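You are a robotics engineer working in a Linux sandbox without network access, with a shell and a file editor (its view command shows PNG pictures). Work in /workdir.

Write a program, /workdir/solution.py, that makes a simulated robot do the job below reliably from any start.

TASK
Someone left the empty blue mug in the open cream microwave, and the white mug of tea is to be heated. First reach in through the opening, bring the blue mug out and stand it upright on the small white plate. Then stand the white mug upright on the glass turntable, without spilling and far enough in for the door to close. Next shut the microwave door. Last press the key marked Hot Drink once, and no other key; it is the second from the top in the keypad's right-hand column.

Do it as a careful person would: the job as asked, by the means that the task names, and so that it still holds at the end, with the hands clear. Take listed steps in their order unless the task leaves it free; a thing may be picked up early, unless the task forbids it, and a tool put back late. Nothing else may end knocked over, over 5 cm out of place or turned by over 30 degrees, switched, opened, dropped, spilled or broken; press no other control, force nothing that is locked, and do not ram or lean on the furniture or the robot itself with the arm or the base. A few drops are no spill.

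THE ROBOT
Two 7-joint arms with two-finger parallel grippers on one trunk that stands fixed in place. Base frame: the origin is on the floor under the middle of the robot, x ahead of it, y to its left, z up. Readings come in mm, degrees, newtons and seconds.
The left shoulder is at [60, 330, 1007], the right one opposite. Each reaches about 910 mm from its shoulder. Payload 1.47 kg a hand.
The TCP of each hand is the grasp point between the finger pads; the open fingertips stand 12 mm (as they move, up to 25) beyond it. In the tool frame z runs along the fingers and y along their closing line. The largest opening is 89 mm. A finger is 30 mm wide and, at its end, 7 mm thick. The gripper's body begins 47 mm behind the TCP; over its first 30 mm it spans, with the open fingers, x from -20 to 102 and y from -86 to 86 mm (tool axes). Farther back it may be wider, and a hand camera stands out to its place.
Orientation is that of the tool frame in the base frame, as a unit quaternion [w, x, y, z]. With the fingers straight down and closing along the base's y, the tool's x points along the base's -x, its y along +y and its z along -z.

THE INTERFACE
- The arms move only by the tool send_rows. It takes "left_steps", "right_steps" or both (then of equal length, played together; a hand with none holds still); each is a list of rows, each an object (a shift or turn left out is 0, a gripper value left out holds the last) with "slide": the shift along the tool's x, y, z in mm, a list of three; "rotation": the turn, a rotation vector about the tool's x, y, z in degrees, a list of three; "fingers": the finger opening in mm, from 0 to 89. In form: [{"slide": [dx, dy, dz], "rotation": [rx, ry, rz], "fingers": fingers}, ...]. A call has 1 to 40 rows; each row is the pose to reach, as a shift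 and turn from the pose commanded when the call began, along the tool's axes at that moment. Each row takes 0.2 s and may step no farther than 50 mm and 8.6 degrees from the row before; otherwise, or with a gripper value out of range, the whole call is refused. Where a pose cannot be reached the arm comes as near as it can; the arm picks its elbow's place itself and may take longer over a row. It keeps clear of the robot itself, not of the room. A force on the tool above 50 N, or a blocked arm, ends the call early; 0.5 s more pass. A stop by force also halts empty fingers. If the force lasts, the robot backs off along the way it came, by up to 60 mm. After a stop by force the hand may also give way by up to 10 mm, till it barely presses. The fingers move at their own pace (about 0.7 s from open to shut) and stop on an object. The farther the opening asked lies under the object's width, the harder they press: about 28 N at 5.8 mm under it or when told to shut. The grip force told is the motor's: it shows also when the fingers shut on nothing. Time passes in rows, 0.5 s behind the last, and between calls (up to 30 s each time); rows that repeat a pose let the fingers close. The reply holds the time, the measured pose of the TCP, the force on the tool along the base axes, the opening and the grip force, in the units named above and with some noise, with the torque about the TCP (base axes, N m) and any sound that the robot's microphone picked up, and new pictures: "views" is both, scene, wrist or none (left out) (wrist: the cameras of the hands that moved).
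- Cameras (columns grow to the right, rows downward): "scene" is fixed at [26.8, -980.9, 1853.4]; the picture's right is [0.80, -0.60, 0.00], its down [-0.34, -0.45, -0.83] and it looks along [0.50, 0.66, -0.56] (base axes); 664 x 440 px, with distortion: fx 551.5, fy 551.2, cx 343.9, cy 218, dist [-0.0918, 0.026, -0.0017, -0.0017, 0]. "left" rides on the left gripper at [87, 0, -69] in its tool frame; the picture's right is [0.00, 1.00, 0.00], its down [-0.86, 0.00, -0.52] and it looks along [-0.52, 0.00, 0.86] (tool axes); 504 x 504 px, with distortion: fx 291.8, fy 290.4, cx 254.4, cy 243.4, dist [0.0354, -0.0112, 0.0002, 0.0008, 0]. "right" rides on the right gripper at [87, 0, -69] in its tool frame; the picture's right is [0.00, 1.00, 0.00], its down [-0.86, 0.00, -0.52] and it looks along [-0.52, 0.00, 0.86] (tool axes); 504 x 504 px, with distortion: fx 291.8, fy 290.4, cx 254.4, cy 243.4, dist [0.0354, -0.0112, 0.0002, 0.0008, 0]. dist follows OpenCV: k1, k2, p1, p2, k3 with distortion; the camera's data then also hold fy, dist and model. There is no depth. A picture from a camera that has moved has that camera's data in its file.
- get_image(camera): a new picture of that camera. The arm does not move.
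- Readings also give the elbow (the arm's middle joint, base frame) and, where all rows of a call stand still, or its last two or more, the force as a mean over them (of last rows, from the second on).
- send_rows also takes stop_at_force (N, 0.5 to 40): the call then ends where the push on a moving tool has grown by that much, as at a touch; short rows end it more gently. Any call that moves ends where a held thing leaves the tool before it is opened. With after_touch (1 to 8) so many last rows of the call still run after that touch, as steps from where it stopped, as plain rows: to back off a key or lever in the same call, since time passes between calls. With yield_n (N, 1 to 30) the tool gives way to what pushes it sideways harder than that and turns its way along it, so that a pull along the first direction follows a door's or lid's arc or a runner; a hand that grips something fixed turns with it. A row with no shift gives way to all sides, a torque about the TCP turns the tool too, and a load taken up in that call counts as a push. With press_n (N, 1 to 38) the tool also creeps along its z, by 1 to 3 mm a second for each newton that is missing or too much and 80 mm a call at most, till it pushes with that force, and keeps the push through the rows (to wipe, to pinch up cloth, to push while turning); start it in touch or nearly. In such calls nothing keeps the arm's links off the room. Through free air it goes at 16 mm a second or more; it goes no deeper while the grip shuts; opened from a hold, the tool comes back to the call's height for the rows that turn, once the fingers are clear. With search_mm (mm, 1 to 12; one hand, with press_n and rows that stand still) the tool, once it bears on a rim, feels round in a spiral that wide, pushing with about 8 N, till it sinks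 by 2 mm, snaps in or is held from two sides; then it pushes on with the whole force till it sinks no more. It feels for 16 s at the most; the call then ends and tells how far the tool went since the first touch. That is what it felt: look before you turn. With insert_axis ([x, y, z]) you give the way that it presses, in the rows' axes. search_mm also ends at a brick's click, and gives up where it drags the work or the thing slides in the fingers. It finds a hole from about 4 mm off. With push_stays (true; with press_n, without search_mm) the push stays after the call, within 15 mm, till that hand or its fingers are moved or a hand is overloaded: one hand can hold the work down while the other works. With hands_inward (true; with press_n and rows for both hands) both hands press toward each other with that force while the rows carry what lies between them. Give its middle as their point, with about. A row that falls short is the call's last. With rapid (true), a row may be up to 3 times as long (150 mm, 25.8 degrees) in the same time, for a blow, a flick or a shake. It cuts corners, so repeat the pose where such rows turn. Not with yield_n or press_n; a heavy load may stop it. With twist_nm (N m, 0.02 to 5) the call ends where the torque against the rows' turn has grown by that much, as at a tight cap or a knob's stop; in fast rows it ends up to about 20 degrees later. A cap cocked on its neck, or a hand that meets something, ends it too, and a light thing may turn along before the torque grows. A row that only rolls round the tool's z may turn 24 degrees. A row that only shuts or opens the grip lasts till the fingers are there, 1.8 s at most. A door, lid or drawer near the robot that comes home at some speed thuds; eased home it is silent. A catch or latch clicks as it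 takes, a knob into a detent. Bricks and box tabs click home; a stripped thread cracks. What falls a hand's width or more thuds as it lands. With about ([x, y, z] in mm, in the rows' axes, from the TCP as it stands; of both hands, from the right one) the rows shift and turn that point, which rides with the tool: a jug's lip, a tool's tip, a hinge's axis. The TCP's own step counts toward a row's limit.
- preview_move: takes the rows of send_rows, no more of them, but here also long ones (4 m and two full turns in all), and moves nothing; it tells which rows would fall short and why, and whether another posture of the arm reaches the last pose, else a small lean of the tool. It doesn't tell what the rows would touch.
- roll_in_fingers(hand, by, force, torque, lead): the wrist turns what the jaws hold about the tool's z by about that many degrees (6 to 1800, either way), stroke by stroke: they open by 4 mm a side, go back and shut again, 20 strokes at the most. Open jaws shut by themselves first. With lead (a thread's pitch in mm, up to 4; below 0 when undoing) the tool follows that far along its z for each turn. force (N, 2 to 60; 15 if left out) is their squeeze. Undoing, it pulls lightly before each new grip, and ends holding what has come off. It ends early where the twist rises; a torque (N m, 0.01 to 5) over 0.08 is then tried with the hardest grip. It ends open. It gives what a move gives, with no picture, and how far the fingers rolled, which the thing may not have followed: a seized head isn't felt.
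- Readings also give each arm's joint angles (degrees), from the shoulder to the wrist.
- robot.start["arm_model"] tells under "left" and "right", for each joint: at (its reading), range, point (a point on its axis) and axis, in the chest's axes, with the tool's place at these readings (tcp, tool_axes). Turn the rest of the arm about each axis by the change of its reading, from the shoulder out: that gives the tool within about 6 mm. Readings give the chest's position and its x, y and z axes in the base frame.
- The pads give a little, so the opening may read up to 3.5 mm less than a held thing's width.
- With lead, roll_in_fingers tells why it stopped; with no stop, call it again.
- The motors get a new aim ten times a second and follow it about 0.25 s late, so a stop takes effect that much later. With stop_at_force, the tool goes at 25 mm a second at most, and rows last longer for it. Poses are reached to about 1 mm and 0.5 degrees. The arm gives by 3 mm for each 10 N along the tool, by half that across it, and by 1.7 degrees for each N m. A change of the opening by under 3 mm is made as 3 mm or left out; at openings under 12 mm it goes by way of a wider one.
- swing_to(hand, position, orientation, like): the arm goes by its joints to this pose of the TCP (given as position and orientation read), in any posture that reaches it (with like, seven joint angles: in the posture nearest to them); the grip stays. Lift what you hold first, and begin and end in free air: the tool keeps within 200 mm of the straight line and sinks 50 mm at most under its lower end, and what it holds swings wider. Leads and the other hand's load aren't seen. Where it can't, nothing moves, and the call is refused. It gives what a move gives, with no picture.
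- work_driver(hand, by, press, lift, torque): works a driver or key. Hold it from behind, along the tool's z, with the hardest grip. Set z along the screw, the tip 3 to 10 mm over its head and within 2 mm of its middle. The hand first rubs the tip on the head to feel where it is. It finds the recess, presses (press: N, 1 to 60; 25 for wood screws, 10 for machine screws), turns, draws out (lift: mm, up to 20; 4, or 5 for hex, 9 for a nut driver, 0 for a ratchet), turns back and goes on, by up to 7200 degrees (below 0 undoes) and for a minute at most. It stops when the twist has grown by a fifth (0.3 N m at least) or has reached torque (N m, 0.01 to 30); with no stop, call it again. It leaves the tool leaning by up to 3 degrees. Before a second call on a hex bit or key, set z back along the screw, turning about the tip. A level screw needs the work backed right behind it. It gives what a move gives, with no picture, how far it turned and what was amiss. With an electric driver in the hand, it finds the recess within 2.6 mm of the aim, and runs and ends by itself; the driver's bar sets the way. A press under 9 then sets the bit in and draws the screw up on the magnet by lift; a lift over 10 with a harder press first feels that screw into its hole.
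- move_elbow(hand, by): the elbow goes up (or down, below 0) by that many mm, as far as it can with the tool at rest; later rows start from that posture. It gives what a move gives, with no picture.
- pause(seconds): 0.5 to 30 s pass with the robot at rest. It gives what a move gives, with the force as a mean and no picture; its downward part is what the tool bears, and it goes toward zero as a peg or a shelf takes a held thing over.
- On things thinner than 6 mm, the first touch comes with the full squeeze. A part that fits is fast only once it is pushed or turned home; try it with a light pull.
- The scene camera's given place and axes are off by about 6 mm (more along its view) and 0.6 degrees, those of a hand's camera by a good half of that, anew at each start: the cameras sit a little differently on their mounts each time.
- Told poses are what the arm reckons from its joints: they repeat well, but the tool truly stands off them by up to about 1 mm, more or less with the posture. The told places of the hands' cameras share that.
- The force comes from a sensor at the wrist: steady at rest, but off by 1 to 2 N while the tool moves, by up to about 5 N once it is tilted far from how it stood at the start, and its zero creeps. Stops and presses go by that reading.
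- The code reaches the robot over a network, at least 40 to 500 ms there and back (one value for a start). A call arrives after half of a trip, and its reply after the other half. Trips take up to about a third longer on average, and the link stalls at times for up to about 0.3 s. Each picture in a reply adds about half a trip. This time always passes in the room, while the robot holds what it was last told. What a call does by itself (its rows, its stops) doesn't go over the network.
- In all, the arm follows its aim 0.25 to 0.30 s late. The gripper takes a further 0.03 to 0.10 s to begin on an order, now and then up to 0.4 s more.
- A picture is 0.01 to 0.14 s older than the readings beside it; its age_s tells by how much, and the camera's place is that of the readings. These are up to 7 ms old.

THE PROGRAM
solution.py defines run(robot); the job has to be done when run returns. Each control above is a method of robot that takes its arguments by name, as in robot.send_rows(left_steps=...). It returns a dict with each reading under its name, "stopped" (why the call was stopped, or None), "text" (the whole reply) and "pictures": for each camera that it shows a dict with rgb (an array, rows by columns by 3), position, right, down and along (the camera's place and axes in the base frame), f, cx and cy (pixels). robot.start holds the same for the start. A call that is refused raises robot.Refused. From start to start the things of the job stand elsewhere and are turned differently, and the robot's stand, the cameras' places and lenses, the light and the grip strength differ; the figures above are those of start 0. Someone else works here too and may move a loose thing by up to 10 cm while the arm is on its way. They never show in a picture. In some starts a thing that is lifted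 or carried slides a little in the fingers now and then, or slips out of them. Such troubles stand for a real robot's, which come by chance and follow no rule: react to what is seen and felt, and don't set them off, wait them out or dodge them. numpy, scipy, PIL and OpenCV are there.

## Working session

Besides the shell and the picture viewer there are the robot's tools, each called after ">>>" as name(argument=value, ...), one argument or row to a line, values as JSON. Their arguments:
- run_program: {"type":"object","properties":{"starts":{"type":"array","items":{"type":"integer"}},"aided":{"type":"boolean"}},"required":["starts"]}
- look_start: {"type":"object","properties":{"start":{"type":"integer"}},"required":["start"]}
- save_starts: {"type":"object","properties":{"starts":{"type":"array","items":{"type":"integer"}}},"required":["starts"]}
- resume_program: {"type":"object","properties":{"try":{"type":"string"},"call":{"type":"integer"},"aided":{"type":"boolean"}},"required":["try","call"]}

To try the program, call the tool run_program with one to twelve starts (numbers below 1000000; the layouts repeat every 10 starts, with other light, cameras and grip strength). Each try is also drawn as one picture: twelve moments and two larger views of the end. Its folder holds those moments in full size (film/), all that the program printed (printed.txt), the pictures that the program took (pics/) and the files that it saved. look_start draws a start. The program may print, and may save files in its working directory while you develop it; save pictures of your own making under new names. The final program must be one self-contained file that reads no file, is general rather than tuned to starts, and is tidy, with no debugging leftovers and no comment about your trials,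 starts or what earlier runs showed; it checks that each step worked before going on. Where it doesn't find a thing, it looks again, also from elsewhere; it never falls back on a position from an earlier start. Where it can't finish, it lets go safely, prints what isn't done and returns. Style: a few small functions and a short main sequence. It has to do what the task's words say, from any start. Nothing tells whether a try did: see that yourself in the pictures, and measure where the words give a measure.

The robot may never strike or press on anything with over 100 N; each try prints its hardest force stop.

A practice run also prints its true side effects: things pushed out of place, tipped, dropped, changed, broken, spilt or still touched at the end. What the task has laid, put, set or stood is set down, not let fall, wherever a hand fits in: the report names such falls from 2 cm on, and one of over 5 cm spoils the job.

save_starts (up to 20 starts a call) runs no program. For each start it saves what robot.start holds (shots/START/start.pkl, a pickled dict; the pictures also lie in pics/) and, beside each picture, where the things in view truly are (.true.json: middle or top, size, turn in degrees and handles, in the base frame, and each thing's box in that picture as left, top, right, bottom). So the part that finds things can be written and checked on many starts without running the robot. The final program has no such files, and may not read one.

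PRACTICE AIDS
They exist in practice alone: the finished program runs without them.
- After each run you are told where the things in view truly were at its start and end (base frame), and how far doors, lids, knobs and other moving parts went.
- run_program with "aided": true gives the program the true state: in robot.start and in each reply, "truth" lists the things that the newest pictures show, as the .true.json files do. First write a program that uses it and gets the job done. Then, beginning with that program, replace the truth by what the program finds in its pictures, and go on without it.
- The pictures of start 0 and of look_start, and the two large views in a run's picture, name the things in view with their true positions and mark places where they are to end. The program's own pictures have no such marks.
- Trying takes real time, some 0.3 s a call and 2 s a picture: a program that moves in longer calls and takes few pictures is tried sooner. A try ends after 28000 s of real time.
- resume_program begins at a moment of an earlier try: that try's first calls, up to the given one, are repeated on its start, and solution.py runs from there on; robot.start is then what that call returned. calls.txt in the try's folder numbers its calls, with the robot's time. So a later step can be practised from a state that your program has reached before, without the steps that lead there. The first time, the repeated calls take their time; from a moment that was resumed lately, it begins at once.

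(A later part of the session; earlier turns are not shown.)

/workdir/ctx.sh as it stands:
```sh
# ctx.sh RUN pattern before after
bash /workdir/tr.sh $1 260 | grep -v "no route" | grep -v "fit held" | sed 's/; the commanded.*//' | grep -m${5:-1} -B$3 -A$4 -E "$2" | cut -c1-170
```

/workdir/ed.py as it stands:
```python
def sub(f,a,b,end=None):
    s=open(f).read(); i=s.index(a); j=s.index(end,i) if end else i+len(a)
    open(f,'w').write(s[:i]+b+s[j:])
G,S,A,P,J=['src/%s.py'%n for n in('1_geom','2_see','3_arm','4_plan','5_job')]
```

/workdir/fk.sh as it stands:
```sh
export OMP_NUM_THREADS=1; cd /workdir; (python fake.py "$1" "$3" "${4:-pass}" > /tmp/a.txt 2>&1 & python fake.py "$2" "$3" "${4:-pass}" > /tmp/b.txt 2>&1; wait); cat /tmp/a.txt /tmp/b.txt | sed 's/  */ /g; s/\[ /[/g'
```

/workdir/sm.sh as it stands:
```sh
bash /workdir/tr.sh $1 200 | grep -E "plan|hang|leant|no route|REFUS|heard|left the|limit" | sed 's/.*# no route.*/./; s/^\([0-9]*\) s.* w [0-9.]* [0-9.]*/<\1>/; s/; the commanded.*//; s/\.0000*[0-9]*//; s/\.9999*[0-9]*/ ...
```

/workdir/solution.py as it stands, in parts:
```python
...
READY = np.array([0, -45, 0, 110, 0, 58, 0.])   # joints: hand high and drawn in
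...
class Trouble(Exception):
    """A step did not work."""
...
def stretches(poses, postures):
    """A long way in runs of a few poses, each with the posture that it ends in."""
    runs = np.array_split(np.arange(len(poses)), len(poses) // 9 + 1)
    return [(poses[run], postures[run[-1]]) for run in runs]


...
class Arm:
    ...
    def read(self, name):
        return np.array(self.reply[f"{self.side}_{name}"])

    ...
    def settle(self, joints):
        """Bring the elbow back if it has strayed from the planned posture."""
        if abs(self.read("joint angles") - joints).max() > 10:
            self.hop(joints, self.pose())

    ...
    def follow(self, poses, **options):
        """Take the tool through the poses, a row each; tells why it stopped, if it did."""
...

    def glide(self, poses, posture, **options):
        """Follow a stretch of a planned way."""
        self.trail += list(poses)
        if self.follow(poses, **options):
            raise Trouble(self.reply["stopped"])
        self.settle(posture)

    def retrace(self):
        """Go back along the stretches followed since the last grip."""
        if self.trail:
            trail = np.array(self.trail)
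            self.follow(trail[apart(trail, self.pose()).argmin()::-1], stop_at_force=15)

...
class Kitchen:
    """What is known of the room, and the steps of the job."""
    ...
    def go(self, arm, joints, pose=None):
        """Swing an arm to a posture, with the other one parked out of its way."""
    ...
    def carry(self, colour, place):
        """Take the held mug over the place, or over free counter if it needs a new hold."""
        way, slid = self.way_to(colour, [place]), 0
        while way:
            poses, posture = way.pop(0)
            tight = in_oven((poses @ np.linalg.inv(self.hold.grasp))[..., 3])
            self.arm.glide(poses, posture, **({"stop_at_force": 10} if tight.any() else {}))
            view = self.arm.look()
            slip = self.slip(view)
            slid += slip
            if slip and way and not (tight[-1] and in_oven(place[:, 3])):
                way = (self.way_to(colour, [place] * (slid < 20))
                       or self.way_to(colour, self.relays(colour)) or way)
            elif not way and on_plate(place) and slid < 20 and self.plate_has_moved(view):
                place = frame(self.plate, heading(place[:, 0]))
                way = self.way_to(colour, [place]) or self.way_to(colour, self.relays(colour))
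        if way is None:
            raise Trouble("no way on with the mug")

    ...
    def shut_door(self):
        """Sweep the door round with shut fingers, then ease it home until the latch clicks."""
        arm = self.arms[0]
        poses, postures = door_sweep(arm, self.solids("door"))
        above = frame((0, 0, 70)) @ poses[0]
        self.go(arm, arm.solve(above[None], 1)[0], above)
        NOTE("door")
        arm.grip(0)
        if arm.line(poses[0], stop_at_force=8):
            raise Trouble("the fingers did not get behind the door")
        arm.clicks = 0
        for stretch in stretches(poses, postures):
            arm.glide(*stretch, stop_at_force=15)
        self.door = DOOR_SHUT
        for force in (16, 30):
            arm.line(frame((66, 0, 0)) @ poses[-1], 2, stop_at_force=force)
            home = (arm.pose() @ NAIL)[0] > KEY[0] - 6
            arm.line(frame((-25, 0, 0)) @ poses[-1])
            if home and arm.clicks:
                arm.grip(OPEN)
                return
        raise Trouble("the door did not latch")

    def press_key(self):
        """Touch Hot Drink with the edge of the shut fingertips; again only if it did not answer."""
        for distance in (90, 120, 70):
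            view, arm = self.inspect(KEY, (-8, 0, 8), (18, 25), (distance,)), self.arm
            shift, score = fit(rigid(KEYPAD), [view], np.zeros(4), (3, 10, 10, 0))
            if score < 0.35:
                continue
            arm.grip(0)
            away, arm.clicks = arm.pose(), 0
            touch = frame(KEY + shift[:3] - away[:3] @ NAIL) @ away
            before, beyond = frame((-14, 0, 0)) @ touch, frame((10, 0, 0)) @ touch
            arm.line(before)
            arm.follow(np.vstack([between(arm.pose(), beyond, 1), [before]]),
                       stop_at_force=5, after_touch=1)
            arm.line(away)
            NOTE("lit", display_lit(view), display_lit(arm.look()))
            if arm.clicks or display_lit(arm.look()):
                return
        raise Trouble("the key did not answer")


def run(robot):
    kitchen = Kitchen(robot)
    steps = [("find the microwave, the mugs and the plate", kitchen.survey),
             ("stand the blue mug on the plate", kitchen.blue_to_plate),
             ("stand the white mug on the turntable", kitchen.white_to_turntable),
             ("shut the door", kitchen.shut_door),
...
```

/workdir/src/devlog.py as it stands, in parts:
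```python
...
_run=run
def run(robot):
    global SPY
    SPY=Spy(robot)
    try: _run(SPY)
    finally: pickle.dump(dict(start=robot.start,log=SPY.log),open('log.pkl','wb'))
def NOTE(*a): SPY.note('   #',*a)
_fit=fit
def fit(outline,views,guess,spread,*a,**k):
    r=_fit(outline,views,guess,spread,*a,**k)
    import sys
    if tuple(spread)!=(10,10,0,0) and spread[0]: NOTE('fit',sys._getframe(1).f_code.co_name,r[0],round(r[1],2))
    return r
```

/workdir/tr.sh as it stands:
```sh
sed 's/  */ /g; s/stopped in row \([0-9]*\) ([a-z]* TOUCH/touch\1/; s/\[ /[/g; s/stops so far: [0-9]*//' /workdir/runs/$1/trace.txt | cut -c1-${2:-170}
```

```bash
cd /workdir; cat > /tmp/e.py <<'EOF'
from ed import *
sub(A,'''    def glide(self, poses, posture, **options):''','''    def glide(self, poses, **options):
        """Follow a stretch of a planned way."""
        self.trail += list(poses)
        if self.follow(poses, **options):
            raise Trouble(self.reply["stopped"])

''','    def retrace')
sub(J,'''            self.arm.glide(poses, posture, **({"stop_at_force": 10} if tight.any() else {}))
''','''            self.arm.glide(poses, **({"stop_at_force": 10} if tight.any() else {}))
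            if way:
                self.arm.settle(posture)
''')
sub(J,'''        for stretch in stretches(poses, postures):
            arm.glide(*stretch, stop_at_force=15)
''','''        for stretch, posture in stretches(poses, postures):
            arm.glide(stretch, stop_at_force=15)
            arm.settle(posture)
''')
sub(J,'''        raise Trouble("the key did not answer")
''','''        raise Trouble("the key did not answer")

    def withdraw(self):
        try:
            self.go(self.arm, READY)
        except self.troubles as trouble:
            print("The hand stays where it is:", trouble)
''')
s=open(J).read(); i=s.index('def run(robot):')
open(J,'w').write(s[:i]+'''def run(robot):
    kitchen = Kitchen(robot)
    steps = [("find the microwave, the mugs and the plate", kitchen.survey),
             ("stand the blue mug on the plate", kitchen.blue_to_plate),
             ("stand the white mug on the turntable", kitchen.white_to_turntable),
             ("shut the door", kitchen.shut_door),
             ("press Hot Drink", kitchen.press_key)]
    for done, (_, step) in enumerate(steps):
        try:
            step()
        except kitchen.troubles as trouble:
            print(f"Stopped: {trouble}. Not done:", "; ".join(name for name, _ in steps[done:]))
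            break
    if kitchen.mugs:
        kitchen.withdraw()
''')
EOF
cp /tmp/e.py e_tmp.py; python e_tmp.py; rm e_tmp.py
cat > build.sh <<'EOF'
#!/bin/bash
cd /workdir
if [ "$1" = final ]; then cat src/[1-9]_*.py | grep -v 'NOTE(' | python -c "import sys,re; sys.stdout.write(re.sub(r'\n{4,}','\n\n\n',sys.stdin.read()).rstrip()+'\n')" > solution.py
else cat src/[1-9]_*.py src/devlog.py > solution.py; fi
python -c "import ast;ast.parse(open('solution.py').read())"; wc -l solution.py
EOF
bash fk.sh 0357 1268 "[0]"; ./build.sh
```

```text
0 bLp15[-115 -330] bRb72[71 -773] .wRb90[-165 -638] .wLb10[125 -217] gap 15 left [69. -217. 1022.] t 272 hops 85 cpu 37
3 bLp15[-115 -330] bRb55[54 -726] .wRb90[-115 -650] .wLb10[125 -217] gap 15 left [69. -217. 1022.] t 269 hops 80 cpu 34
5 bLp10[-115 -490] bRp35[185 -697] wRb72[-115 -570] wLb10[125 -192] gap 8 left [82. -192. 1023.] t 279 hops 87 cpu 49
7 bLp10[-115 -250] bRp20[155 -690] wRb72[-115 -570] wLb10[125 -192] gap 8 left [82. -192. 1023.] t 276 hops 85 cpu 58
1 bLp20[87 -715] .wRb90[-115 -570] .wLb10[125 -217] gap 9 left [-91. -591. 980.] t 253 hops 81 cpu 34
2 bLp15[-115 -410] bRb72[126 -755] ..wRb90[-127 -639] .wLb10[125 -217] gap 15 left [69. -217. 1022.] t 284 hops 90 cpu 36
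6 bRp20[267 -704] wRb55[-115 -570] wLb10[125 -217] gap 15 left [69. -217. 1022.] t 261 hops 90 cpu 42
8 bLp20[134 -784] ......wLb10[125 -192] gap 12 left [69. -193. 1022.] t 213 hops 67 cpu 27
1004 solution.py
```

>>> run_program(
  starts=[100,101,102,103,104,105,106,107,108,109],
)

```text
start 100: the program ran to its end; ended at 473 s after 211 calls; force stops 0; side effects: none; picture: runs/021_start100/film.png
truly, at the start (base frame, mm): mug middle [813.0, 244.0, 996.0], turned -160.0 degrees; side plate middle [796.0, -323.0, 880.0], turned -83.0 degrees; mug middle [552.0, -201.0, 917.0], turned -118.0 degrees; microwave door middle [537.0, 447.0, 1039.0], turned to 90.0 degrees (shut 0.0, open 100.0); hot drink key middle [714.0, -17.0, 1068.0], slid to -0.0 (shut 0.0, open 1.0); reheat key middle [714.0, -17.0, 1094.0], slid to -0.0 (shut 0.0, open 1.0)
truly, at the end (base frame, mm): mug middle [782.0, -315.0, 924.0], turned 154.0 degrees; side plate middle [796.0, -323.0, 880.0], turned -83.0 degrees; mug middle [873.0, 225.0, 996.0], turned -34.0 degrees; microwave door middle [738.0, 254.0, 1039.0], turned to 0.0 degrees (shut 0.0, open 100.0); hot drink key middle [714.0, -17.0, 1068.0], slid to -0.0 (shut 0.0, open 1.0)
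truly, parts that move: microwave door turns from 0 (shut) to 100 (open) degrees: 90 at the start, -0 to 90 on the way, 0 at the end; hot drink key slides from 0 (shut) to 1 (open) mm: -0 at the start, -0 to -0 on the way, -0 at the end; reheat key slides from 0 (shut) to 1 (open) mm: -0 at the start, -0 to -0 on the way, -0 at the end; power level key slides from 0 (shut) to 1 (open) mm: -0 at the start, -0 to -0 on the way, -0 at the end; three key slides from 0 (shut) to 1 (open) mm: -0 at the start, -0 to -0 on the way, -0 at the end; two key slides from 0 (shut) to 1 (open) mm: -0 at the start, -0 to -0 on the way, -0 at the end; one key slides from 0 (shut) to 1 (open) mm: -0 at the start, -0 to -0 on the way, -0 at the end; soup key slides from 0 (shut) to 1 (open) mm: -0 at the start, -0 to -0 on the way, -0 at the end
Taking a new hold: the mug did not come up with the hand

start 101: the program ran to its end; ended at 339 s after 172 calls; force stops 0; side effects: none; picture: runs/021_start101/film.png
truly, at the start (base frame, mm): mug middle [763.0, 294.0, 996.0], turned -160.0 degrees; side plate middle [763.0, -216.0, 880.0], turned 73.0 degrees; mug middle [523.0, -188.0, 917.0], turned 126.0 degrees; microwave door middle [487.0, 497.0, 1039.0], turned to 90.0 degrees (shut 0.0, open 100.0); hot drink key middle [664.0, 33.0, 1068.0], slid to -0.0 (shut 0.0, open 1.0); reheat key middle [664.0, 33.0, 1094.0], slid to -0.0 (shut 0.0, open 1.0); power level key middle [665.0, 70.0, 1096.0], slid to -0.0 (shut 0.0, open 1.0); three key middle [664.0, 56.0, 1076.0], slid to -0.0 (shut 0.0, open 1.0); one key middle [665.0, 84.0, 1076.0], slid to -0.0 (shut 0.0, open 1.0); two key middle [665.0, 70.0, 1076.0], slid to -0.0 (shut 0.0, open 1.0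); soup key middle [664.0, 33.0, 1045.0], slid to -0.0 (shut 0.0, open 1.0); four key middle [665.0, 84.0, 1056.0], slid to -0.0 (shut 0.0, open 1.0); six key middle [664.0, 56.0, 1056.0], slid to -0.0 (shut 0.0, open 1.0); five key middle [665.0, 70.0, 1056.0], slid to -0.0 (shut 0.0, open 1.0); seven key middle [665.0, 84.0, 1035.0], slid to -0.0 (shut 0.0, open 1.0)
truly, at the end (base frame, mm): mug middle [750.0, -205.0, 924.0], turned 139.0 degrees; side plate middle [763.0, -216.0, 880.0], turned 73.0 degrees; mug middle [820.0, 290.0, 996.0], turned 24.0 degrees; microwave door middle [688.0, 304.0, 1039.0], turned to 0.0 degrees (shut 0.0, open 100.0); hot drink key middle [664.0, 33.0, 1068.0], slid to -0.0 (shut 0.0, open 1.0); left wall cupboard door middle [659.0, 325.0, 1758.0], turned to 0.0 degrees (shut 0.0, open 108.0)
truly, parts that move: microwave door turns from 0 (shut) to 100 (open) degrees: 90 at the start, -0 to 90 on the way, 0 at the end; hot drink key slides from 0 (shut) to 1 (open) mm: -0 at the start, -0 to -0 on the way, -0 at the end; reheat key slides from 0 (shut) to 1 (open) mm: -0 at the start, -0 to -0 on the way, -0 at the end; power level key slides from 0 (shut) to 1 (open) mm: -0 at the start, -0 to -0 on the way, -0 at the end; three key slides from 0 (shut) to 1 (open) mm: -0 at the start, -0 to -0 on the way, -0 at the end; one key slides from 0 (shut) to 1 (open) mm: -0 at the start, -0 to -0 on the way, -0 at the end; two key slides from 0 (shut) to 1 (open) mm: -0 at the start, -0 to -0 on the way, -0 at the end; soup key slides from 0 (shut) to 1 (open) mm: -0 at the start, -0 to -0 on the way, -0 at the end

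start 102: the program ran to its end; ended at 457 s after 231 calls; force stops 0; side effects: none; picture: runs/021_start102/film.png
truly, at the start (base frame, mm): mug middle [763.0, 294.0, 996.0], turned -160.0 degrees; side plate middle [801.0, -256.0, 880.0], turned 73.0 degrees; mug middle [552.0, -119.0, 917.0], turned 81.0 degrees; microwave door middle [487.0, 497.0, 1039.0], turned to 90.0 degrees (shut 0.0, open 100.0); hot drink key middle [664.0, 33.0, 1068.0], slid to -0.0 (shut 0.0, open 1.0); reheat key middle [664.0, 33.0, 1094.0], slid to -0.0 (shut 0.0, open 1.0); power level key middle [665.0, 70.0, 1096.0], slid to -0.0 (shut 0.0, open 1.0); three key middle [664.0, 56.0, 1076.0], slid to -0.0 (shut 0.0, open 1.0); two key middle [665.0, 70.0, 1076.0], slid to -0.0 (shut 0.0, open 1.0); soup key middle [664.0, 33.0, 1045.0], slid to -0.0 (shut 0.0, open 1.0); six key middle [664.0, 56.0, 1056.0], slid to -0.0 (shut 0.0, open 1.0); one key middle [665.0, 84.0, 1076.0], slid to -0.0 (shut 0.0, open 1.0); five key middle [665.0, 70.0, 1056.0], slid to -0.0 (shut 0.0, open 1.0); baked potato key middle [664.0, 33.0, 1023.0], slid to -0.0 (shut 0.0, open 1.0); nine key middle [664.0, 56.0, 1035.0], slid to -0.0 (shut 0.0, open 1.0); four key middle [665.0, 84.0, 1056.0], slid to -0.0 (shut 0.0, open 1.0)
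truly, at the end (base frame, mm): mug middle [786.0, -262.0, 924.0], turned -171.0 degrees; side plate middle [801.0, -256.0, 880.0], turned 73.0 degrees; mug middle [822.0, 273.0, 996.0], turned -40.0 degrees; microwave door middle [688.0, 304.0, 1039.0], turned to 0.0 degrees (shut 0.0, open 100.0); hot drink key middle [664.0, 33.0, 1068.0], slid to -0.0 (shut 0.0, open 1.0); left wall cupboard door middle [659.0, 325.0, 1758.0], turned to 0.0 degrees (shut 0.0, open 108.0)
truly, parts that move: microwave door turns from 0 (shut) to 100 (open) degrees: 90 at the start, -0 to 90 on the way, 0 at the end; hot drink key slides from 0 (shut) to 1 (open) mm: -0 at the start, -0 to -0 on the way, -0 at the end; reheat key slides from 0 (shut) to 1 (open) mm: -0 at the start, -0 to -0 on the way, -0 at the end; power level key slides from 0 (shut) to 1 (open) mm: -0 at the start, -0 to -0 on the way, -0 at the end; three key slides from 0 (shut) to 1 (open) mm: -0 at the start, -0 to -0 on the way, -0 at the end; two key slides from 0 (shut) to 1 (open) mm: -0 at the start, -0 to -0 on the way, -0 at the end; soup key slides from 0 (shut) to 1 (open) mm: -0 at the start, -0 to -0 on the way, -0 at the end; six key slides from 0 (shut) to 1 (open) mm: -0 at the start, -0 to -0 on the way, -0 at the end

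start 103: the program ran to its end; ended at 416 s after 184 calls; force stops 0; side effects: none; picture: runs/021_start103/film.png
truly, at the start (base frame, mm): mug middle [863.0, 294.0, 996.0], turned -160.0 degrees; side plate middle [830.0, -226.0, 880.0], turned -180.0 degrees; mug middle [610.0, -171.0, 917.0], turned 142.0 degrees; microwave door middle [587.0, 497.0, 1039.0], turned to 90.0 degrees (shut 0.0, open 100.0); hot drink key middle [764.0, 33.0, 1068.0], slid to -0.0 (shut 0.0, open 1.0); reheat key middle [764.0, 33.0, 1094.0], slid to -0.0 (shut 0.0, open 1.0); three key middle [764.0, 56.0, 1076.0], slid to -0.0 (shut 0.0, open 1.0); power level key middle [765.0, 70.0, 1096.0], slid to -0.0 (shut 0.0, open 1.0); soup key middle [764.0, 33.0, 1045.0], slid to -0.0 (shut 0.0, open 1.0); two key middle [765.0, 70.0, 1076.0], slid to -0.0 (shut 0.0, open 1.0); six key middle [764.0, 56.0, 1056.0], slid to -0.0 (shut 0.0, open 1.0); baked potato key middle [764.0, 33.0, 1023.0], slid to -0.0 (shut 0.0, open 1.0); one key middle [765.0, 84.0, 1076.0], slid to -0.0 (shut 0.0, open 1.0); five key middle [765.0, 70.0, 1056.0], slid to -0.0 (shut 0.0, open 1.0); nine key middle [764.0, 56.0, 1035.0], slid to -0.0 (shut 0.0, open 1.0)
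truly, at the end (base frame, mm): mug middle [817.0, -217.0, 924.0], turned 148.0 degrees; side plate middle [830.0, -226.0, 880.0], turned -180.0 degrees; mug middle [925.0, 283.0, 996.0], turned -1.0 degrees; microwave door middle [788.0, 304.0, 1039.0], turned to 0.0 degrees (shut 0.0, open 100.0); hot drink key middle [764.0, 33.0, 1068.0], slid to -0.0 (shut 0.0, open 1.0)
truly, parts that move: microwave door turns from 0 (shut) to 100 (open) degrees: 90 at the start, -0 to 90 on the way, 0 at the end; hot drink key slides from 0 (shut) to 1 (open) mm: -0 at the start, -0 to -0 on the way, -0 at the end; reheat key slides from 0 (shut) to 1 (open) mm: -0 at the start, -0 to -0 on the way, -0 at the end; three key slides from 0 (shut) to 1 (open) mm: -0 at the start, -0 to -0 on the way, -0 at the end; power level key slides from 0 (shut) to 1 (open) mm: -0 at the start, -0 to -0 on the way, -0 at the end; soup key slides from 0 (shut) to 1 (open) mm: -0 at the start, -0 to -0 on the way, -0 at the end; two key slides from 0 (shut) to 1 (open) mm: -0 at the start, -0 to -0 on the way, -0 at the end; six key slides from 0 (shut) to 1 (open) mm: -0 at the start, -0 to -0 on the way, -0 at the end

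start 104: the program ran to its end; ended at 387 s after 190 calls; force stops 0; side effects: none; picture: runs/021_start104/film.png
truly, at the start (base frame, mm): mug middle [763.0, 294.0, 996.0], turned -160.0 degrees; side plate middle [756.0, -203.0, 880.0], turned -8.0 degrees; mug middle [543.0, -115.0, 917.0], turned 148.0 degrees; microwave door middle [487.0, 497.0, 1039.0], turned to 90.0 degrees (shut 0.0, open 100.0); hot drink key middle [664.0, 33.0, 1068.0], slid to -0.0 (shut 0.0, open 1.0); reheat key middle [664.0, 33.0, 1094.0], slid to -0.0 (shut 0.0, open 1.0); power level key middle [665.0, 70.0, 1096.0], slid to -0.0 (shut 0.0, open 1.0); three key middle [664.0, 56.0, 1076.0], slid to -0.0 (shut 0.0, open 1.0); soup key middle [664.0, 33.0, 1045.0], slid to -0.0 (shut 0.0, open 1.0); two key middle [665.0, 70.0, 1076.0], slid to -0.0 (shut 0.0, open 1.0); six key middle [664.0, 56.0, 1056.0], slid to -0.0 (shut 0.0, open 1.0); one key middle [665.0, 84.0, 1076.0], slid to -0.0 (shut 0.0, open 1.0); five key middle [665.0, 70.0, 1056.0], slid to -0.0 (shut 0.0, open 1.0); baked potato key middle [664.0, 33.0, 1023.0], slid to -0.0 (shut 0.0, open 1.0); nine key middle [664.0, 56.0, 1035.0], slid to -0.0 (shut 0.0, open 1.0); four key middle [665.0, 84.0, 1056.0], slid to -0.0 (shut 0.0, open 1.0)
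truly, at the end (base frame, mm): mug middle [743.0, -194.0, 924.0], turned 160.0 degrees; side plate middle [756.0, -203.0, 880.0], turned -8.0 degrees; mug middle [820.0, 276.0, 996.0], turned -40.0 degrees; microwave door middle [688.0, 304.0, 1039.0], turned to 0.0 degrees (shut 0.0, open 100.0); hot drink key middle [664.0, 33.0, 1068.0], slid to -0.0 (shut 0.0, open 1.0); left wall cupboard door middle [659.0, 325.0, 1758.0], turned to 0.0 degrees (shut 0.0, open 108.0)
truly, parts that move: microwave door turns from 0 (shut) to 100 (open) degrees: 90 at the start, -0 to 90 on the way, 0 at the end; hot drink key slides from 0 (shut) to 1 (open) mm: -0 at the start, -0 to -0 on the way, -0 at the end; reheat key slides from 0 (shut) to 1 (open) mm: -0 at the start, -0 to -0 on the way, -0 at the end; power level key slides from 0 (shut) to 1 (open) mm: -0 at the start, -0 to -0 on the way, -0 at the end; three key slides from 0 (shut) to 1 (open) mm: -0 at the start, -0 to -0 on the way, -0 at the end; soup key slides from 0 (shut) to 1 (open) mm: -0 at the start, -0 to -0 on the way, -0 at the end; two key slides from 0 (shut) to 1 (open) mm: -0 at the start, -0 to -0 on the way, -0 at the end; six key slides from 0 (shut) to 1 (open) mm: -0 at the start, -0 to -0 on the way, -0 at the end

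start 105: the program ran to its end; ended at 389 s after 192 calls; force stops 0; side effects: none; picture: runs/021_start105/film.png
truly, at the start (base frame, mm): mug middle [863.0, 194.0, 996.0], turned -160.0 degrees; side plate middle [961.0, -299.0, 880.0], turned 107.0 degrees; mug middle [746.0, -202.0, 917.0], turned 77.0 degrees; microwave door middle [587.0, 397.0, 1039.0], turned to 90.0 degrees (shut 0.0, open 100.0); hot drink key middle [764.0, -67.0, 1068.0], slid to -0.0 (shut 0.0, open 1.0); tall cupboard door middle [609.0, 821.0, 1150.0], turned to 0.0 degrees (shut 0.0, open 92.0)
truly, at the end (base frame, mm): mug middle [946.0, -309.0, 924.0], turned -150.0 degrees; side plate middle [961.0, -299.0, 880.0], turned 107.0 degrees; microwave door middle [788.0, 204.0, 1039.0], turned to 0.0 degrees (shut 0.0, open 100.0); hot drink key middle [764.0, -67.0, 1068.0], slid to -0.0 (shut 0.0, open 1.0)
truly, parts that move: microwave door turns from 0 (shut) to 100 (open) degrees: 90 at the start, -0 to 90 on the way, 0 at the end; hot drink key slides from 0 (shut) to 1 (open) mm: -0 at the start, -0 to -0 on the way, -0 at the end; tall cupboard door turns from 0 (shut) to 92 (open) degrees: 0 at the start, 0 to 0 on the way, 0 at the end; one key slides from 0 (shut) to 1 (open) mm: -0 at the start, -0 to -0 on the way, -0 at the end; power level key slides from 0 (shut) to 1 (open) mm: -0 at the start, -0 to -0 on the way, -0 at the end; two key slides from 0 (shut) to 1 (open) mm: -0 at the start, -0 to -0 on the way, -0 at the end; four key slides from 0 (shut) to 1 (open) mm: -0 at the start, -0 to -0 on the way, -0 at the end; three key slides from 0 (shut) to 1 (open) mm: -0 at the start, -0 to -0 on the way, -0 at the end

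start 106: the program ran to its end; ended at 379 s after 172 calls; force stops 0; side effects: none; picture: runs/021_start106/film.png
truly, at the start (base frame, mm): mug middle [763.0, 194.0, 996.0], turned -160.0 degrees; side plate middle [943.0, -307.0, 880.0], turned 78.0 degrees; mug middle [580.0, -130.0, 917.0], turned -127.0 degrees; microwave turntable top [842.0, 207.0, 948.0], turned -90.0 degrees; microwave door middle [487.0, 397.0, 1039.0], turned to 90.0 degrees (shut 0.0, open 100.0); hot drink key middle [664.0, -67.0, 1068.0], slid to -0.0 (shut 0.0, open 1.0); reheat key middle [664.0, -67.0, 1094.0], slid to -0.0 (shut 0.0, open 1.0); power level key middle [665.0, -30.0, 1096.0], slid to -0.0 (shut 0.0, open 1.0); three key middle [664.0, -44.0, 1076.0], slid to -0.0 (shut 0.0, open 1.0); two key middle [665.0, -30.0, 1076.0], slid to -0.0 (shut 0.0, open 1.0); one key middle [665.0, -16.0, 1076.0], slid to -0.0 (shut 0.0, open 1.0); six key middle [664.0, -44.0, 1056.0], slid to -0.0 (shut 0.0, open 1.0); soup key middle [664.0, -67.0, 1045.0], slid to -0.0 (shut 0.0, open 1.0); five key middle [665.0, -30.0, 1056.0], slid to -0.0 (shut 0.0, open 1.0); four key middle [665.0, -16.0, 1056.0], slid to -0.0 (shut 0.0, open 1.0); nine key middle [664.0, -44.0, 1035.0], slid to -0.0 (shut 0.0, open 1.0)
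truly, at the end (base frame, mm): mug middle [926.0, -303.0, 924.0], turned 160.0 degrees; side plate middle [943.0, -307.0, 880.0], turned 78.0 degrees; mug middle [822.0, 172.0, 996.0], turned -32.0 degrees; microwave door middle [688.0, 204.0, 1039.0], turned to 0.0 degrees (shut 0.0, open 100.0); hot drink key middle [664.0, -67.0, 1068.0], slid to -0.0 (shut 0.0, open 1.0); left wall cupboard door middle [659.0, 225.0, 1758.0], turned to 0.0 degrees (shut 0.0, open 108.0)
truly, parts that move: microwave door turns from 0 (shut) to 100 (open) degrees: 90 at the start, -0 to 90 on the way, 0 at the end; hot drink key slides from 0 (shut) to 1 (open) mm: -0 at the start, -0 to -0 on the way, -0 at the end; reheat key slides from 0 (shut) to 1 (open) mm: -0 at the start, -0 to -0 on the way, -0 at the end; power level key slides from 0 (shut) to 1 (open) mm: -0 at the start, -0 to -0 on the way, -0 at the end; three key slides from 0 (shut) to 1 (open) mm: -0 at the start, -0 to -0 on the way, -0 at the end; two key slides from 0 (shut) to 1 (open) mm: -0 at the start, -0 to -0 on the way, -0 at the end; one key slides from 0 (shut) to 1 (open) mm: -0 at the start, -0 to -0 on the way, -0 at the end; six key slides from 0 (shut) to 1 (open) mm: -0 at the start, -0 to -0 on the way, -0 at the end

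start 107: the program ran to its end; ended at 297 s after 160 calls; force stops 0; side effects: mug blue tipped; picture: runs/021_start107/film.png
truly, at the start (base frame, mm): mug middle [863.0, 194.0, 996.0], turned -160.0 degrees; side plate middle [931.0, -291.0, 880.0], turned -130.0 degrees; mug middle [656.0, -118.0, 917.0], turned 146.0 degrees; microwave door middle [587.0, 397.0, 1039.0], turned to 90.0 degrees (shut 0.0, open 100.0); hot drink key middle [764.0, -67.0, 1068.0], slid to -0.0 (shut 0.0, open 1.0)
truly, at the end (base frame, mm): mug middle [625.0, 193.0, 900.0], turned 81.0 degrees; side plate middle [931.0, -291.0, 880.0], turned -130.0 degrees; mug middle [656.0, -118.0, 917.0], turned 146.0 degrees; microwave turntable top [942.0, 207.0, 948.0], turned -90.0 degrees; microwave door middle [587.0, 397.0, 1039.0], turned to 90.0 degrees (shut 0.0, open 100.0); hot drink key middle [764.0, -67.0, 1068.0], slid to -0.0 (shut 0.0, open 1.0)
truly, parts that move: microwave door turns from 0 (shut) to 100 (open) degrees: 90 at the start, 90 to 90 on the way, 90 at the end; hot drink key slides from 0 (shut) to 1 (open) mm: -0 at the start, -0 to -0 on the way, -0 at the end; one key slides from 0 (shut) to 1 (open) mm: -0 at the start, -0 to -0 on the way, -0 at the end; power level key slides from 0 (shut) to 1 (open) mm: -0 at the start, -0 to -0 on the way, -0 at the end; two key slides from 0 (shut) to 1 (open) mm: -0 at the start, -0 to -0 on the way, -0 at the end; four key slides from 0 (shut) to 1 (open) mm: -0 at the start, -0 to -0 on the way, -0 at the end; three key slides from 0 (shut) to 1 (open) mm: -0 at the start, -0 to -0 on the way, -0 at the end; five key slides from 0 (shut) to 1 (open) mm: -0 at the start, -0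 to -0 on the way, -0 at the end
Taking a new hold: stopped in row 8 (right hand): the held thing left the tool; the commanded pose is now the measured one
Stopped: the blue mug is not to be seen standing upright. Not done: stand the blue mug on the plate; stand the white mug on the turntable; shut the door; press Hot Drink

start 108: the program ran to its end; ended at 324 s after 165 calls; force stops 0; side effects: none; picture: runs/021_start108/film.png
truly, at the start (base frame, mm): mug middle [473.0, 748.0, 996.0], turned -115.0 degrees; side plate middle [915.0, 371.0, 880.0], turned -114.0 degrees; mug middle [565.0, 324.0, 917.0], turned 113.0 degrees; microwave turntable top [520.0, 813.0, 948.0], turned -45.0 degrees; microwave door middle [134.0, 696.0, 1039.0], turned to 90.0 degrees (shut 0.0, open 100.0); hot drink key middle [587.0, 493.0, 1068.0], slid to -0.0 (shut 0.0, open 1.0); power level key middle [562.0, 520.0, 1096.0], slid to -0.0 (shut 0.0, open 1.0); one key middle [552.0, 530.0, 1076.0], slid to -0.0 (shut 0.0, open 1.0); two key middle [562.0, 520.0, 1076.0], slid to -0.0 (shut 0.0, open 1.0); reheat key middle [587.0, 493.0, 1094.0], slid to -0.0 (shut 0.0, open 1.0)
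truly, at the end (base frame, mm): mug middle [899.0, 362.0, 924.0], turned -156.0 degrees; side plate middle [915.0, 371.0, 880.0], turned -114.0 degrees; mug middle [494.0, 804.0, 996.0], turned 101.0 degrees; microwave door middle [412.0, 702.0, 1039.0], turned to 0.0 degrees (shut 0.0, open 100.0); hot drink key middle [587.0, 493.0, 1068.0], slid to -0.0 (shut 0.0, open 1.0); power level key middle [562.0, 520.0, 1096.0], slid to -0.0 (shut 0.0, open 1.0); reheat key middle [587.0, 493.0, 1094.0], slid to -0.0 (shut 0.0, open 1.0); three key middle [571.0, 510.0, 1076.0], slid to -0.0 (shut 0.0, open 1.0); two key middle [562.0, 520.0, 1076.0], slid to -0.0 (shut 0.0, open 1.0); one key middle [552.0, 530.0, 1076.0], slid to -0.0 (shut 0.0, open 1.0); six key middle [571.0, 510.0, 1056.0], slid to -0.0 (shut 0.0, open 1.0); five key middle [562.0, 520.0, 1056.0], slid to -0.0 (shut 0.0, open 1.0); four key middle [552.0, 530.0, 1056.0], slid to -0.0 (shut 0.0, open 1.0); soup key middle [587.0, 493.0, 1045.0], slid to -0.0 (shut 0.0, open 1.0); nine key middle [571.0, 510.0, 1035.0], slid to -0.0 (shut 0.0, open 1.0); eight key middle [562.0, 520.0, 1035.0], slid to -0.0 (shut 0.0, open 1.0)
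truly, parts that move: microwave door turns from 0 (shut) to 100 (open) degrees: 90 at the start, -0 to 90 on the way, 0 at the end; hot drink key slides from 0 (shut) to 1 (open) mm: -0 at the start, -0 to -0 on the way, -0 at the end; power level key slides from 0 (shut) to 1 (open) mm: -0 at the start, -0 to -0 on the way, -0 at the end; one key slides from 0 (shut) to 1 (open) mm: -0 at the start, -0 to -0 on the way, -0 at the end; two key slides from 0 (shut) to 1 (open) mm: -0 at the start, -0 to -0 on the way, -0 at the end; reheat key slides from 0 (shut) to 1 (open) mm: -0 at the start, -0 to -0 on the way, -0 at the end; three key slides from 0 (shut) to 1 (open) mm: -0 at the start, -0 to -0 on the way, -0 at the end; six key slides from 0 (shut) to 1 (open) mm: -0 at the start, -0 to -0 on the way, -0 at the end

start 109: the program ran to its end; ended at 369 s after 174 calls; force stops 0; side effects: none; picture: runs/021_start109/film.png
truly, at the start (base frame, mm): mug middle [763.0, 294.0, 996.0], turned -160.0 degrees; side plate middle [935.0, -266.0, 880.0], turned -176.0 degrees; mug middle [574.0, -90.0, 917.0], turned -97.0 degrees; microwave door middle [487.0, 497.0, 1039.0], turned to 90.0 degrees (shut 0.0, open 100.0); hot drink key middle [664.0, 33.0, 1068.0], slid to -0.0 (shut 0.0, open 1.0); reheat key middle [664.0, 33.0, 1094.0], slid to -0.0 (shut 0.0, open 1.0); power level key middle [665.0, 70.0, 1096.0], slid to -0.0 (shut 0.0, open 1.0); soup key middle [664.0, 33.0, 1045.0], slid to -0.0 (shut 0.0, open 1.0); six key middle [664.0, 56.0, 1056.0], slid to -0.0 (shut 0.0, open 1.0); five key middle [665.0, 70.0, 1056.0], slid to -0.0 (shut 0.0, open 1.0); baked potato key middle [664.0, 33.0, 1023.0], slid to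 -0.0 (shut 0.0, open 1.0); nine key middle [664.0, 56.0, 1035.0], slid to -0.0 (shut 0.0, open 1.0); four key middle [665.0, 84.0, 1056.0], slid to -0.0 (shut 0.0, open 1.0); eight key middle [665.0, 70.0, 1035.0], slid to -0.0 (shut 0.0, open 1.0); seven key middle [665.0, 84.0, 1035.0], slid to -0.0 (shut 0.0, open 1.0); clock key middle [664.0, 56.0, 1014.0], slid to -0.0 (shut 0.0, open 1.0)
truly, at the end (base frame, mm): mug middle [921.0, -266.0, 924.0], turned 170.0 degrees; side plate middle [935.0, -266.0, 880.0], turned -176.0 degrees; microwave door middle [688.0, 304.0, 1039.0], turned to 0.0 degrees (shut 0.0, open 100.0); hot drink key middle [664.0, 33.0, 1068.0], slid to -0.0 (shut 0.0, open 1.0); left wall cupboard door middle [659.0, 325.0, 1758.0], turned to 0.0 degrees (shut 0.0, open 108.0)
truly, parts that move: microwave door turns from 0 (shut) to 100 (open) degrees: 90 at the start, -0 to 90 on the way, 0 at the end; hot drink key slides from 0 (shut) to 1 (open) mm: -0 at the start, -0 to -0 on the way, -0 at the end; reheat key slides from 0 (shut) to 1 (open) mm: -0 at the start, -0 to -0 on the way, -0 at the end; power level key slides from 0 (shut) to 1 (open) mm: -0 at the start, -0 to -0 on the way, -0 at the end; soup key slides from 0 (shut) to 1 (open) mm: -0 at the start, -0 to -0 on the way, -0 at the end; six key slides from 0 (shut) to 1 (open) mm: -0 at the start, -0 to -0 on the way, -0 at the end; five key slides from 0 (shut) to 1 (open) mm: -0 at the start, -0 to -0 on the way, -0 at the end; baked potato key slides from 0 (shut) to 1 (open) mm: -0 at the start, -0 to -0 on the way, -0 at the end
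```

```bash
cd /workdir; for r in $(ls runs | grep '^021'); do echo -n "$r "; bash tr.sh $r 200 | grep -E "# lit" | tr '\n' ' '; echo; done; bash sm.sh 021_start107;  bash ctx.sh 021_start107 "left the" 26 12; cat hv.py
```

```text
021_start100  # lit False True 
021_start101  # lit False True 
021_start102  # lit False True 
021_start103  # lit False True 
021_start104  # lit False True 
021_start105  # lit False True 
021_start106  # lit False True 
021_start107 
021_start108  # lit False True 
021_start109  # lit False True 
 
 blue left -1 0 [71.3 0. 61.5] [-1. 0. -0.2] [-115. -330. 870.] 180.0 [-0.1 -0.4 0.4] 0.5 [0.5 -0. -0.4] 1.3 [-0.1 0.2 -0.2] 0.7 [0.1 -0.7 0.1] 0.5 [-0.4 -0.4 -0.1] 0.7 
 blue right -1 0 [70.7 0. 65.7] [-0.9 0. -0.3] [149.3 -688.3 879. ] 180.0 [-1.4 -0.2 0.1] 0.4 [-60.4 0.3 -66.8] 38.1 [56.3 0.6 -9.7] 15.5 
 blue right 1 0 [69.7 0. 72. ] [-0.8 0. -0.6] [149.4 -688.1 879. ] -140.0 [-1.4 0.1 0.4] 0.3 <106> stopped in row 8 (right hand): the held thing left the tool 
88 swing r 165.9 [649 64 1121] [40 18 3 103 56 -16 -46] F [-0.8 3.6 -3.9] w 88.8 0.0 
89 swing r 167.2 [632 28 1125] [36 8 -1 110 39 3 -37] F [-0.6 2.4 -3.5] w 88.8 0.1 
90 swing r 169.2 [594 -40 1100] [33 -2 -6 117 23 22 -31] F [-0.3 2. -2.7] w 88.8 0.1 
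91 PIC 20 r
 # fit search_mug [-113.3 -323.8 870. ] 0.77
 # fit refine_mug [-112.9 -323.1 868.2 164. ] 0.76
 # fit search_mug [-113.2 -323.7 870. ] 0.77
 # fit refine_mug [-112.9 -323. 868.1 164.1] 0.76
92 swing r 174.7 [690 -146 1107] [18 6 -3 106 9 24 -11] F [-0.3 2.4 -2.8] w 88.8 0.1 
93 swing r 175.9 [761 -288 1109] [4 15 0 95 -6 25 8] F [-0.4 3.3 -2.3] w 88.8 0.1 
94 PIC 21 r
 # fit search_plate [149.4 -688.1 870. 0. ] 0.9
 # plan blue right 1 0 [69.7 0. 72. ] [-0.8 0. -0.6] [149.4 -688.1 879. ] -140.0
95 swing r 189.6 [699 -143 1173] [18 8 1 93 -18 37 28] F [-0.5 2.8 -2.8] w 88.8 0.1 
96 swing r 190.9 [611 -45 1243] [27 1 7 90 -30 50 49] F [-0.1 3.3 -3.2] w 88.8 0.0 
97 swing r 192.1 [513 4 1320] [46 -6 2 88 -41 61 69] F [-0.4 4. -3.5] w 88.8 0.1 
98 swing r 194.1 [547 71 1158] [48 10 5 91 -54 61 89] F [-0.7 3.9 -2.9] w 88.8 0.0 
99 swing r 195.3 [543 112 985] [57 25 -1 94 -64 60 107] F [-1. 3.9 -3.3] w 88.8 0.0 
100 PIC 22 r
 # fit refine_mug [-110. -325.8 868.8 164.7] 0.69
101 send_ r 197.2 [545 108 986] [57 25 -1 96 -65 58 108] F [-0.8 4.1 -3.3] w 88.8 0.0 
102 send_ r 201.1 [605 92 942] [52 32 -4 91 -67 51 107] F [-0.7 4.4 -3. ] w 88.8 0.0 
103 send_ r 202.5 [605 92 942] [52 32 -4 91 -67 52 107] F [-1. 3.7 -3.1] w 13.5 28.2 
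104 send_ r 204.0 [605 92 957] [52 31 -3 91 -66 52 105] F [-0.5 4. -6.1] w 13.5 28.3 
105 PIC 23 r
 # hang [-1.4 0.1 0.4] 0.3
106 send_ r 207.2 [604 92 1074] [52 24 -1 84 -60 59 92] F [-1. 3.8 -2.7] w 0.0 22.5 stopped in row 8 (right hand): the held thing left the tool
107 send_ r 208.7 [604 92 1074] [52 24 -1 84 -59 59 92] F [-0.5 4.2 -3.3] w 88.8 0.0 
108 send_ r 211.1 [545 108 1116] [56 19 1 85 -58 67 92] F [-0.9 3.9 -3.3] w 88.8 0.0 
109 PIC 24 r
 # fit refine_mug [-98.7 -313. 871.1 171.4] 0.08
110 swing r 214.5 [530 82 1078] [47 12 4 95 -40 56 64] F [-0.1 2.7 -2.3] w 88.8 0.0 
111 swing r 215.9 [519 60 1068] [39 4 5 106 -20 44 34] F [-0.1 1.5 -2.1] w 88.8 0.0 
112 swing r 217.3 [524 26 1081] [35 -3 3 116 -1 32 5] F [0. 1.3 -1.8] w 88.8 0.0 
113 swing r 218.7 [542 -34 1100] [31 -11 0 126 18 20 -24] F [0.3 1.5 -2.6] w 88.8 0.1 
114 PIC 25 r
 # fit search_mug [-165.9 -262.6 870. ] 0.19
115 swing r 222.0 [580 -2 1138] [29 5 2 95 6 51 -12] F [0.2 1.2 -1.7] w 88.8 0.1 
116 PIC 26 r
__name__="x"; exec(open("data.py").read())
D=load('runs/'+sys.argv[1]); s=float(sys.argv[2])
I=[int(i) for i in sys.argv[3:]]
sheet([cv2.resize(D['log'][i]['rgb'][...,::-1],None,fx=s,fy=s,interpolation=cv2.INTER_AREA) for i in I],min(len(I),int(1400/504/s)))
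```

View /workdir/runs/021_start107/film.png

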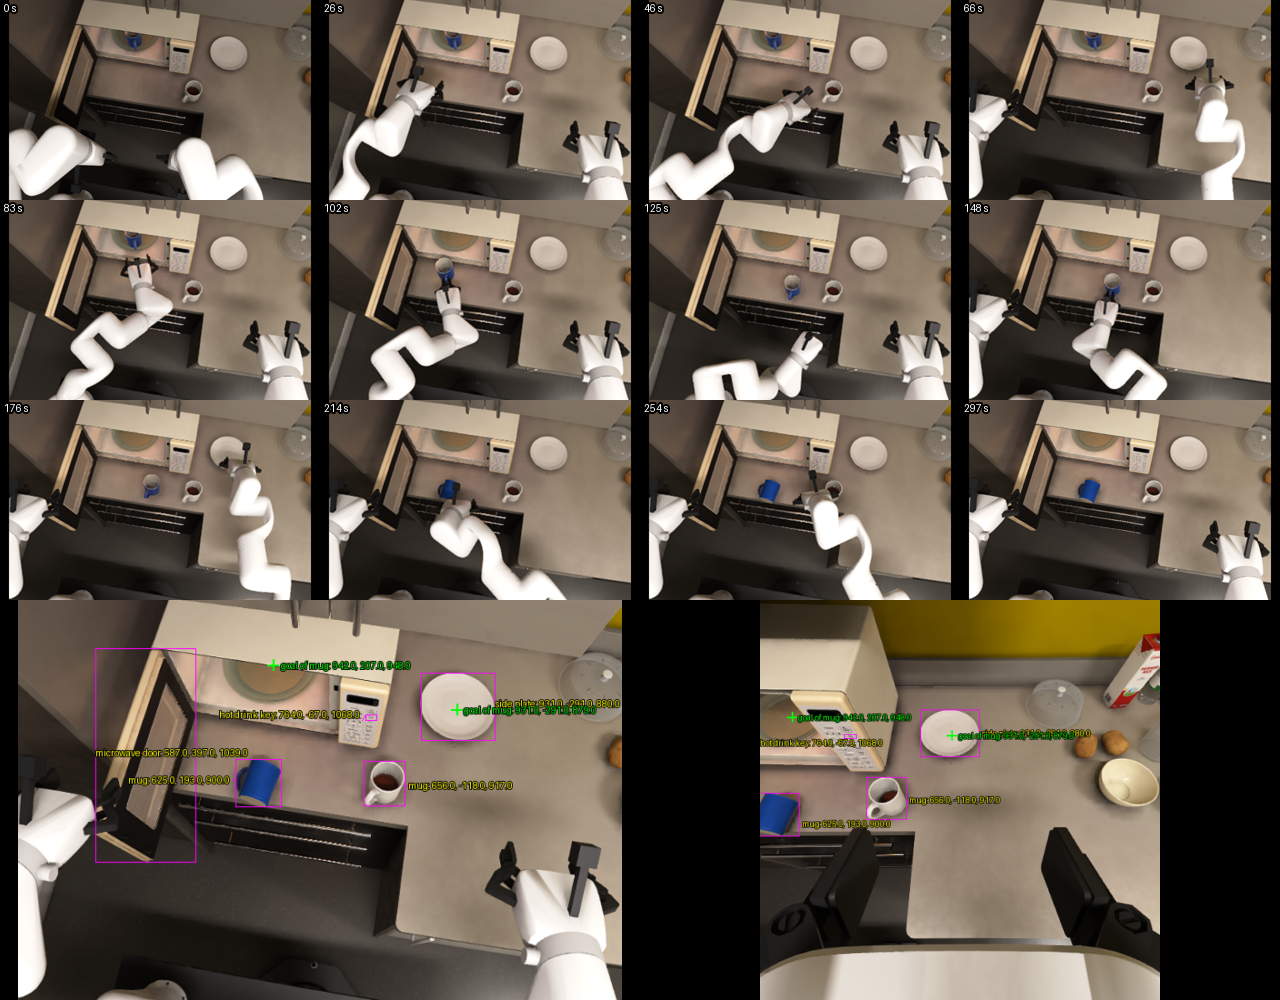

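```bash
cd /workdir; bash tr.sh 021_start107 150 | grep -A22 "plan blue right -1" | tail -17; cat runs/021_start107/calls.txt | sed -n 104,108p | cut -c1-250; rm -f viz/a.png; python hv.py 021_start107 0.55 16 17 18 23 24
```

```text
68 swing r 134.0 [583 -121 1371] [23 -17 -1 107 27 19 -13] F [-1. 4.2 -4.5] w 88.8 0.1 
69 swing r 135.3 [628 -34 1307] [34 -4 -1 106 43 0 -22] F [-1.1 4.1 -4.6] w 88.8 0.0 
70 swing r 137.3 [639 32 1202] [44 10 -1 105 55 -20 -28] F [-1. 4.3 -4.7] w 88.8 0.1 
71 swing r 138.5 [605 70 1078] [55 24 -2 104 69 -39 -34] F [-1. 4.8 -4.6] w 88.8 0.1 
72 swing r 139.7 [527 69 960] [64 38 0 103 83 -58 -42] F [-1.1 4.8 -4.4] w 88.8 0.0 
73 PIC 15 r
 # fit refine_mug [-113. -328.8 869.2 179.7] 0.7
74 send_ r 141.4 [528 72 962] [64 39 0 101 85 -59 -44] F [-0.8 5.2 -4.4] w 88.8 0.1 
75 send_ r 145.1 [598 71 936] [59 47 -2 90 82 -53 -45] F [-1.1 5. -4.4] w 88.8 0.1 
76 send_ r 146.7 [598 71 936] [59 47 -2 90 82 -53 -45] F [-1.5 5. -4.5] w 13.5 28.4 
77 send_ r 148.2 [599 71 950] [59 45 -2 90 83 -52 -48] F [-0.9 5.1 -7.2] w 13.5 27.9 
78 PIC 16 r
 # fit held_mug [0.2 0.2 -1.4 -0.2] 0.62
 # fit held_mug [0.2 0.2 -1.3 -0.2] 0.62
 # hang [-1.4 -0.2 0.1] 0.4
79 send_ r 151.2 [599 54 1054] [56 34 1 87 92 -52 -65] F [-1.4 4.8 -7.1] w 14.5 28.7 
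80 PIC 17 r
104 204.0 s send_rows
105 204.1 s get_image
106 207.2 s send_rows
107 208.7 s send_rows
108 211.1 s send_rows
```

View /workdir/viz/a.png

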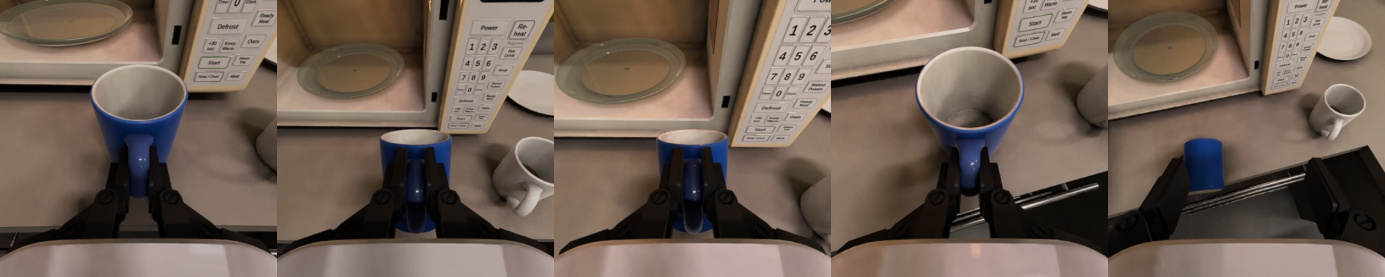

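```bash
cd /workdir; cat > slips.py <<'EOF'
import glob,re,sys,numpy as np
n=0
for f in sorted(glob.glob('runs/*/trace.txt')):
    r=f.split('/')[1]
    if r<sys.argv[1]: continue
    out=[];c='';k=0;z=0;any_=0
    for l in open(f):
        m=re.search(r'# plan (\w+) (\w+) .*?\[(.*?)\]',l)
        if m: c=m[1][0]+m[2][0].upper()+('p' if float(m[3].split()[0])>40 else 'b'); k=0
        m=re.match(r'(\d+) (\w+) ([lr]) \S+ \[(.*?)\]',l)
        if m: z=m[4].split()[2]
        m=re.search(r'# hang \[(.*?)\] (\S+)',l)
        if m:
            any_=1; v=np.array(m[1].split(),float)
            if np.linalg.norm(v*(.4,.4,1))>6.5: out.append(f'{c}#{k}z{z}:{v[2]:.0f}/{float(m[2]):.0f}')
            k+=1
        if 'left the tool' in l: out.append(f'{c}#{k}z{z}:OUT')
    n+=any_
    if out: print(r.replace('_start','/'),*out)
print(n,'runs')
EOF
python slips.py 000
```

```text
011/19 bRp#3z1063:-8/4 wLb#1z959:-8/2
012/7 bRp#0z1058:-23/12 wRb#1z962:-8/13 wRb#2z967:5/16 wRb#5z965:-47/15
014/19 bRp#1z1064:-6/4
014/20 bRb#0z980:-17/0 wLb#3z983:-8/0
014/21 bLp#3z950:-10/5
014/28 bLp#4z1061:-6/6
017/19 wLb#1z942:-20/1 wLb#4z1014:-7/0 wLb#1z939:-7/1
017/21 bLp#3z950:-8/3 wLb#1z942:-21/0
017/22 bLp#3z950:-7/3 bRb#4z1066:-6/3 wRb#3z959:-10/2
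017/25 bRp#5z966:-9/5
017/27 bLp#1z1020:-9/5 bLp#2z1018:-58/26
017/28 bLp#2z1056:-15/9
020/31 bLp#4z979:-7/5
020/36 bRp#1z1053:-32/16 bRp#3z1002:-9/7 bRp#4z1030:-11/6 wRb#0z959:-6/5
020/39 bRp#5z1024:-10/6
021/100 wLb#0z962:-16/0 wLb#1z936:-21/1
021/102 wLb#1z934:-20/0 wLb#2z932:-9/0
021/107 bRp#1z1054:-67/38 bRp#2z1017:-10/16 bRp#1z1074:OUT
021/109 bRp#2z1051:-6/4 wLb#5z1031:-10/1
34 runs
```

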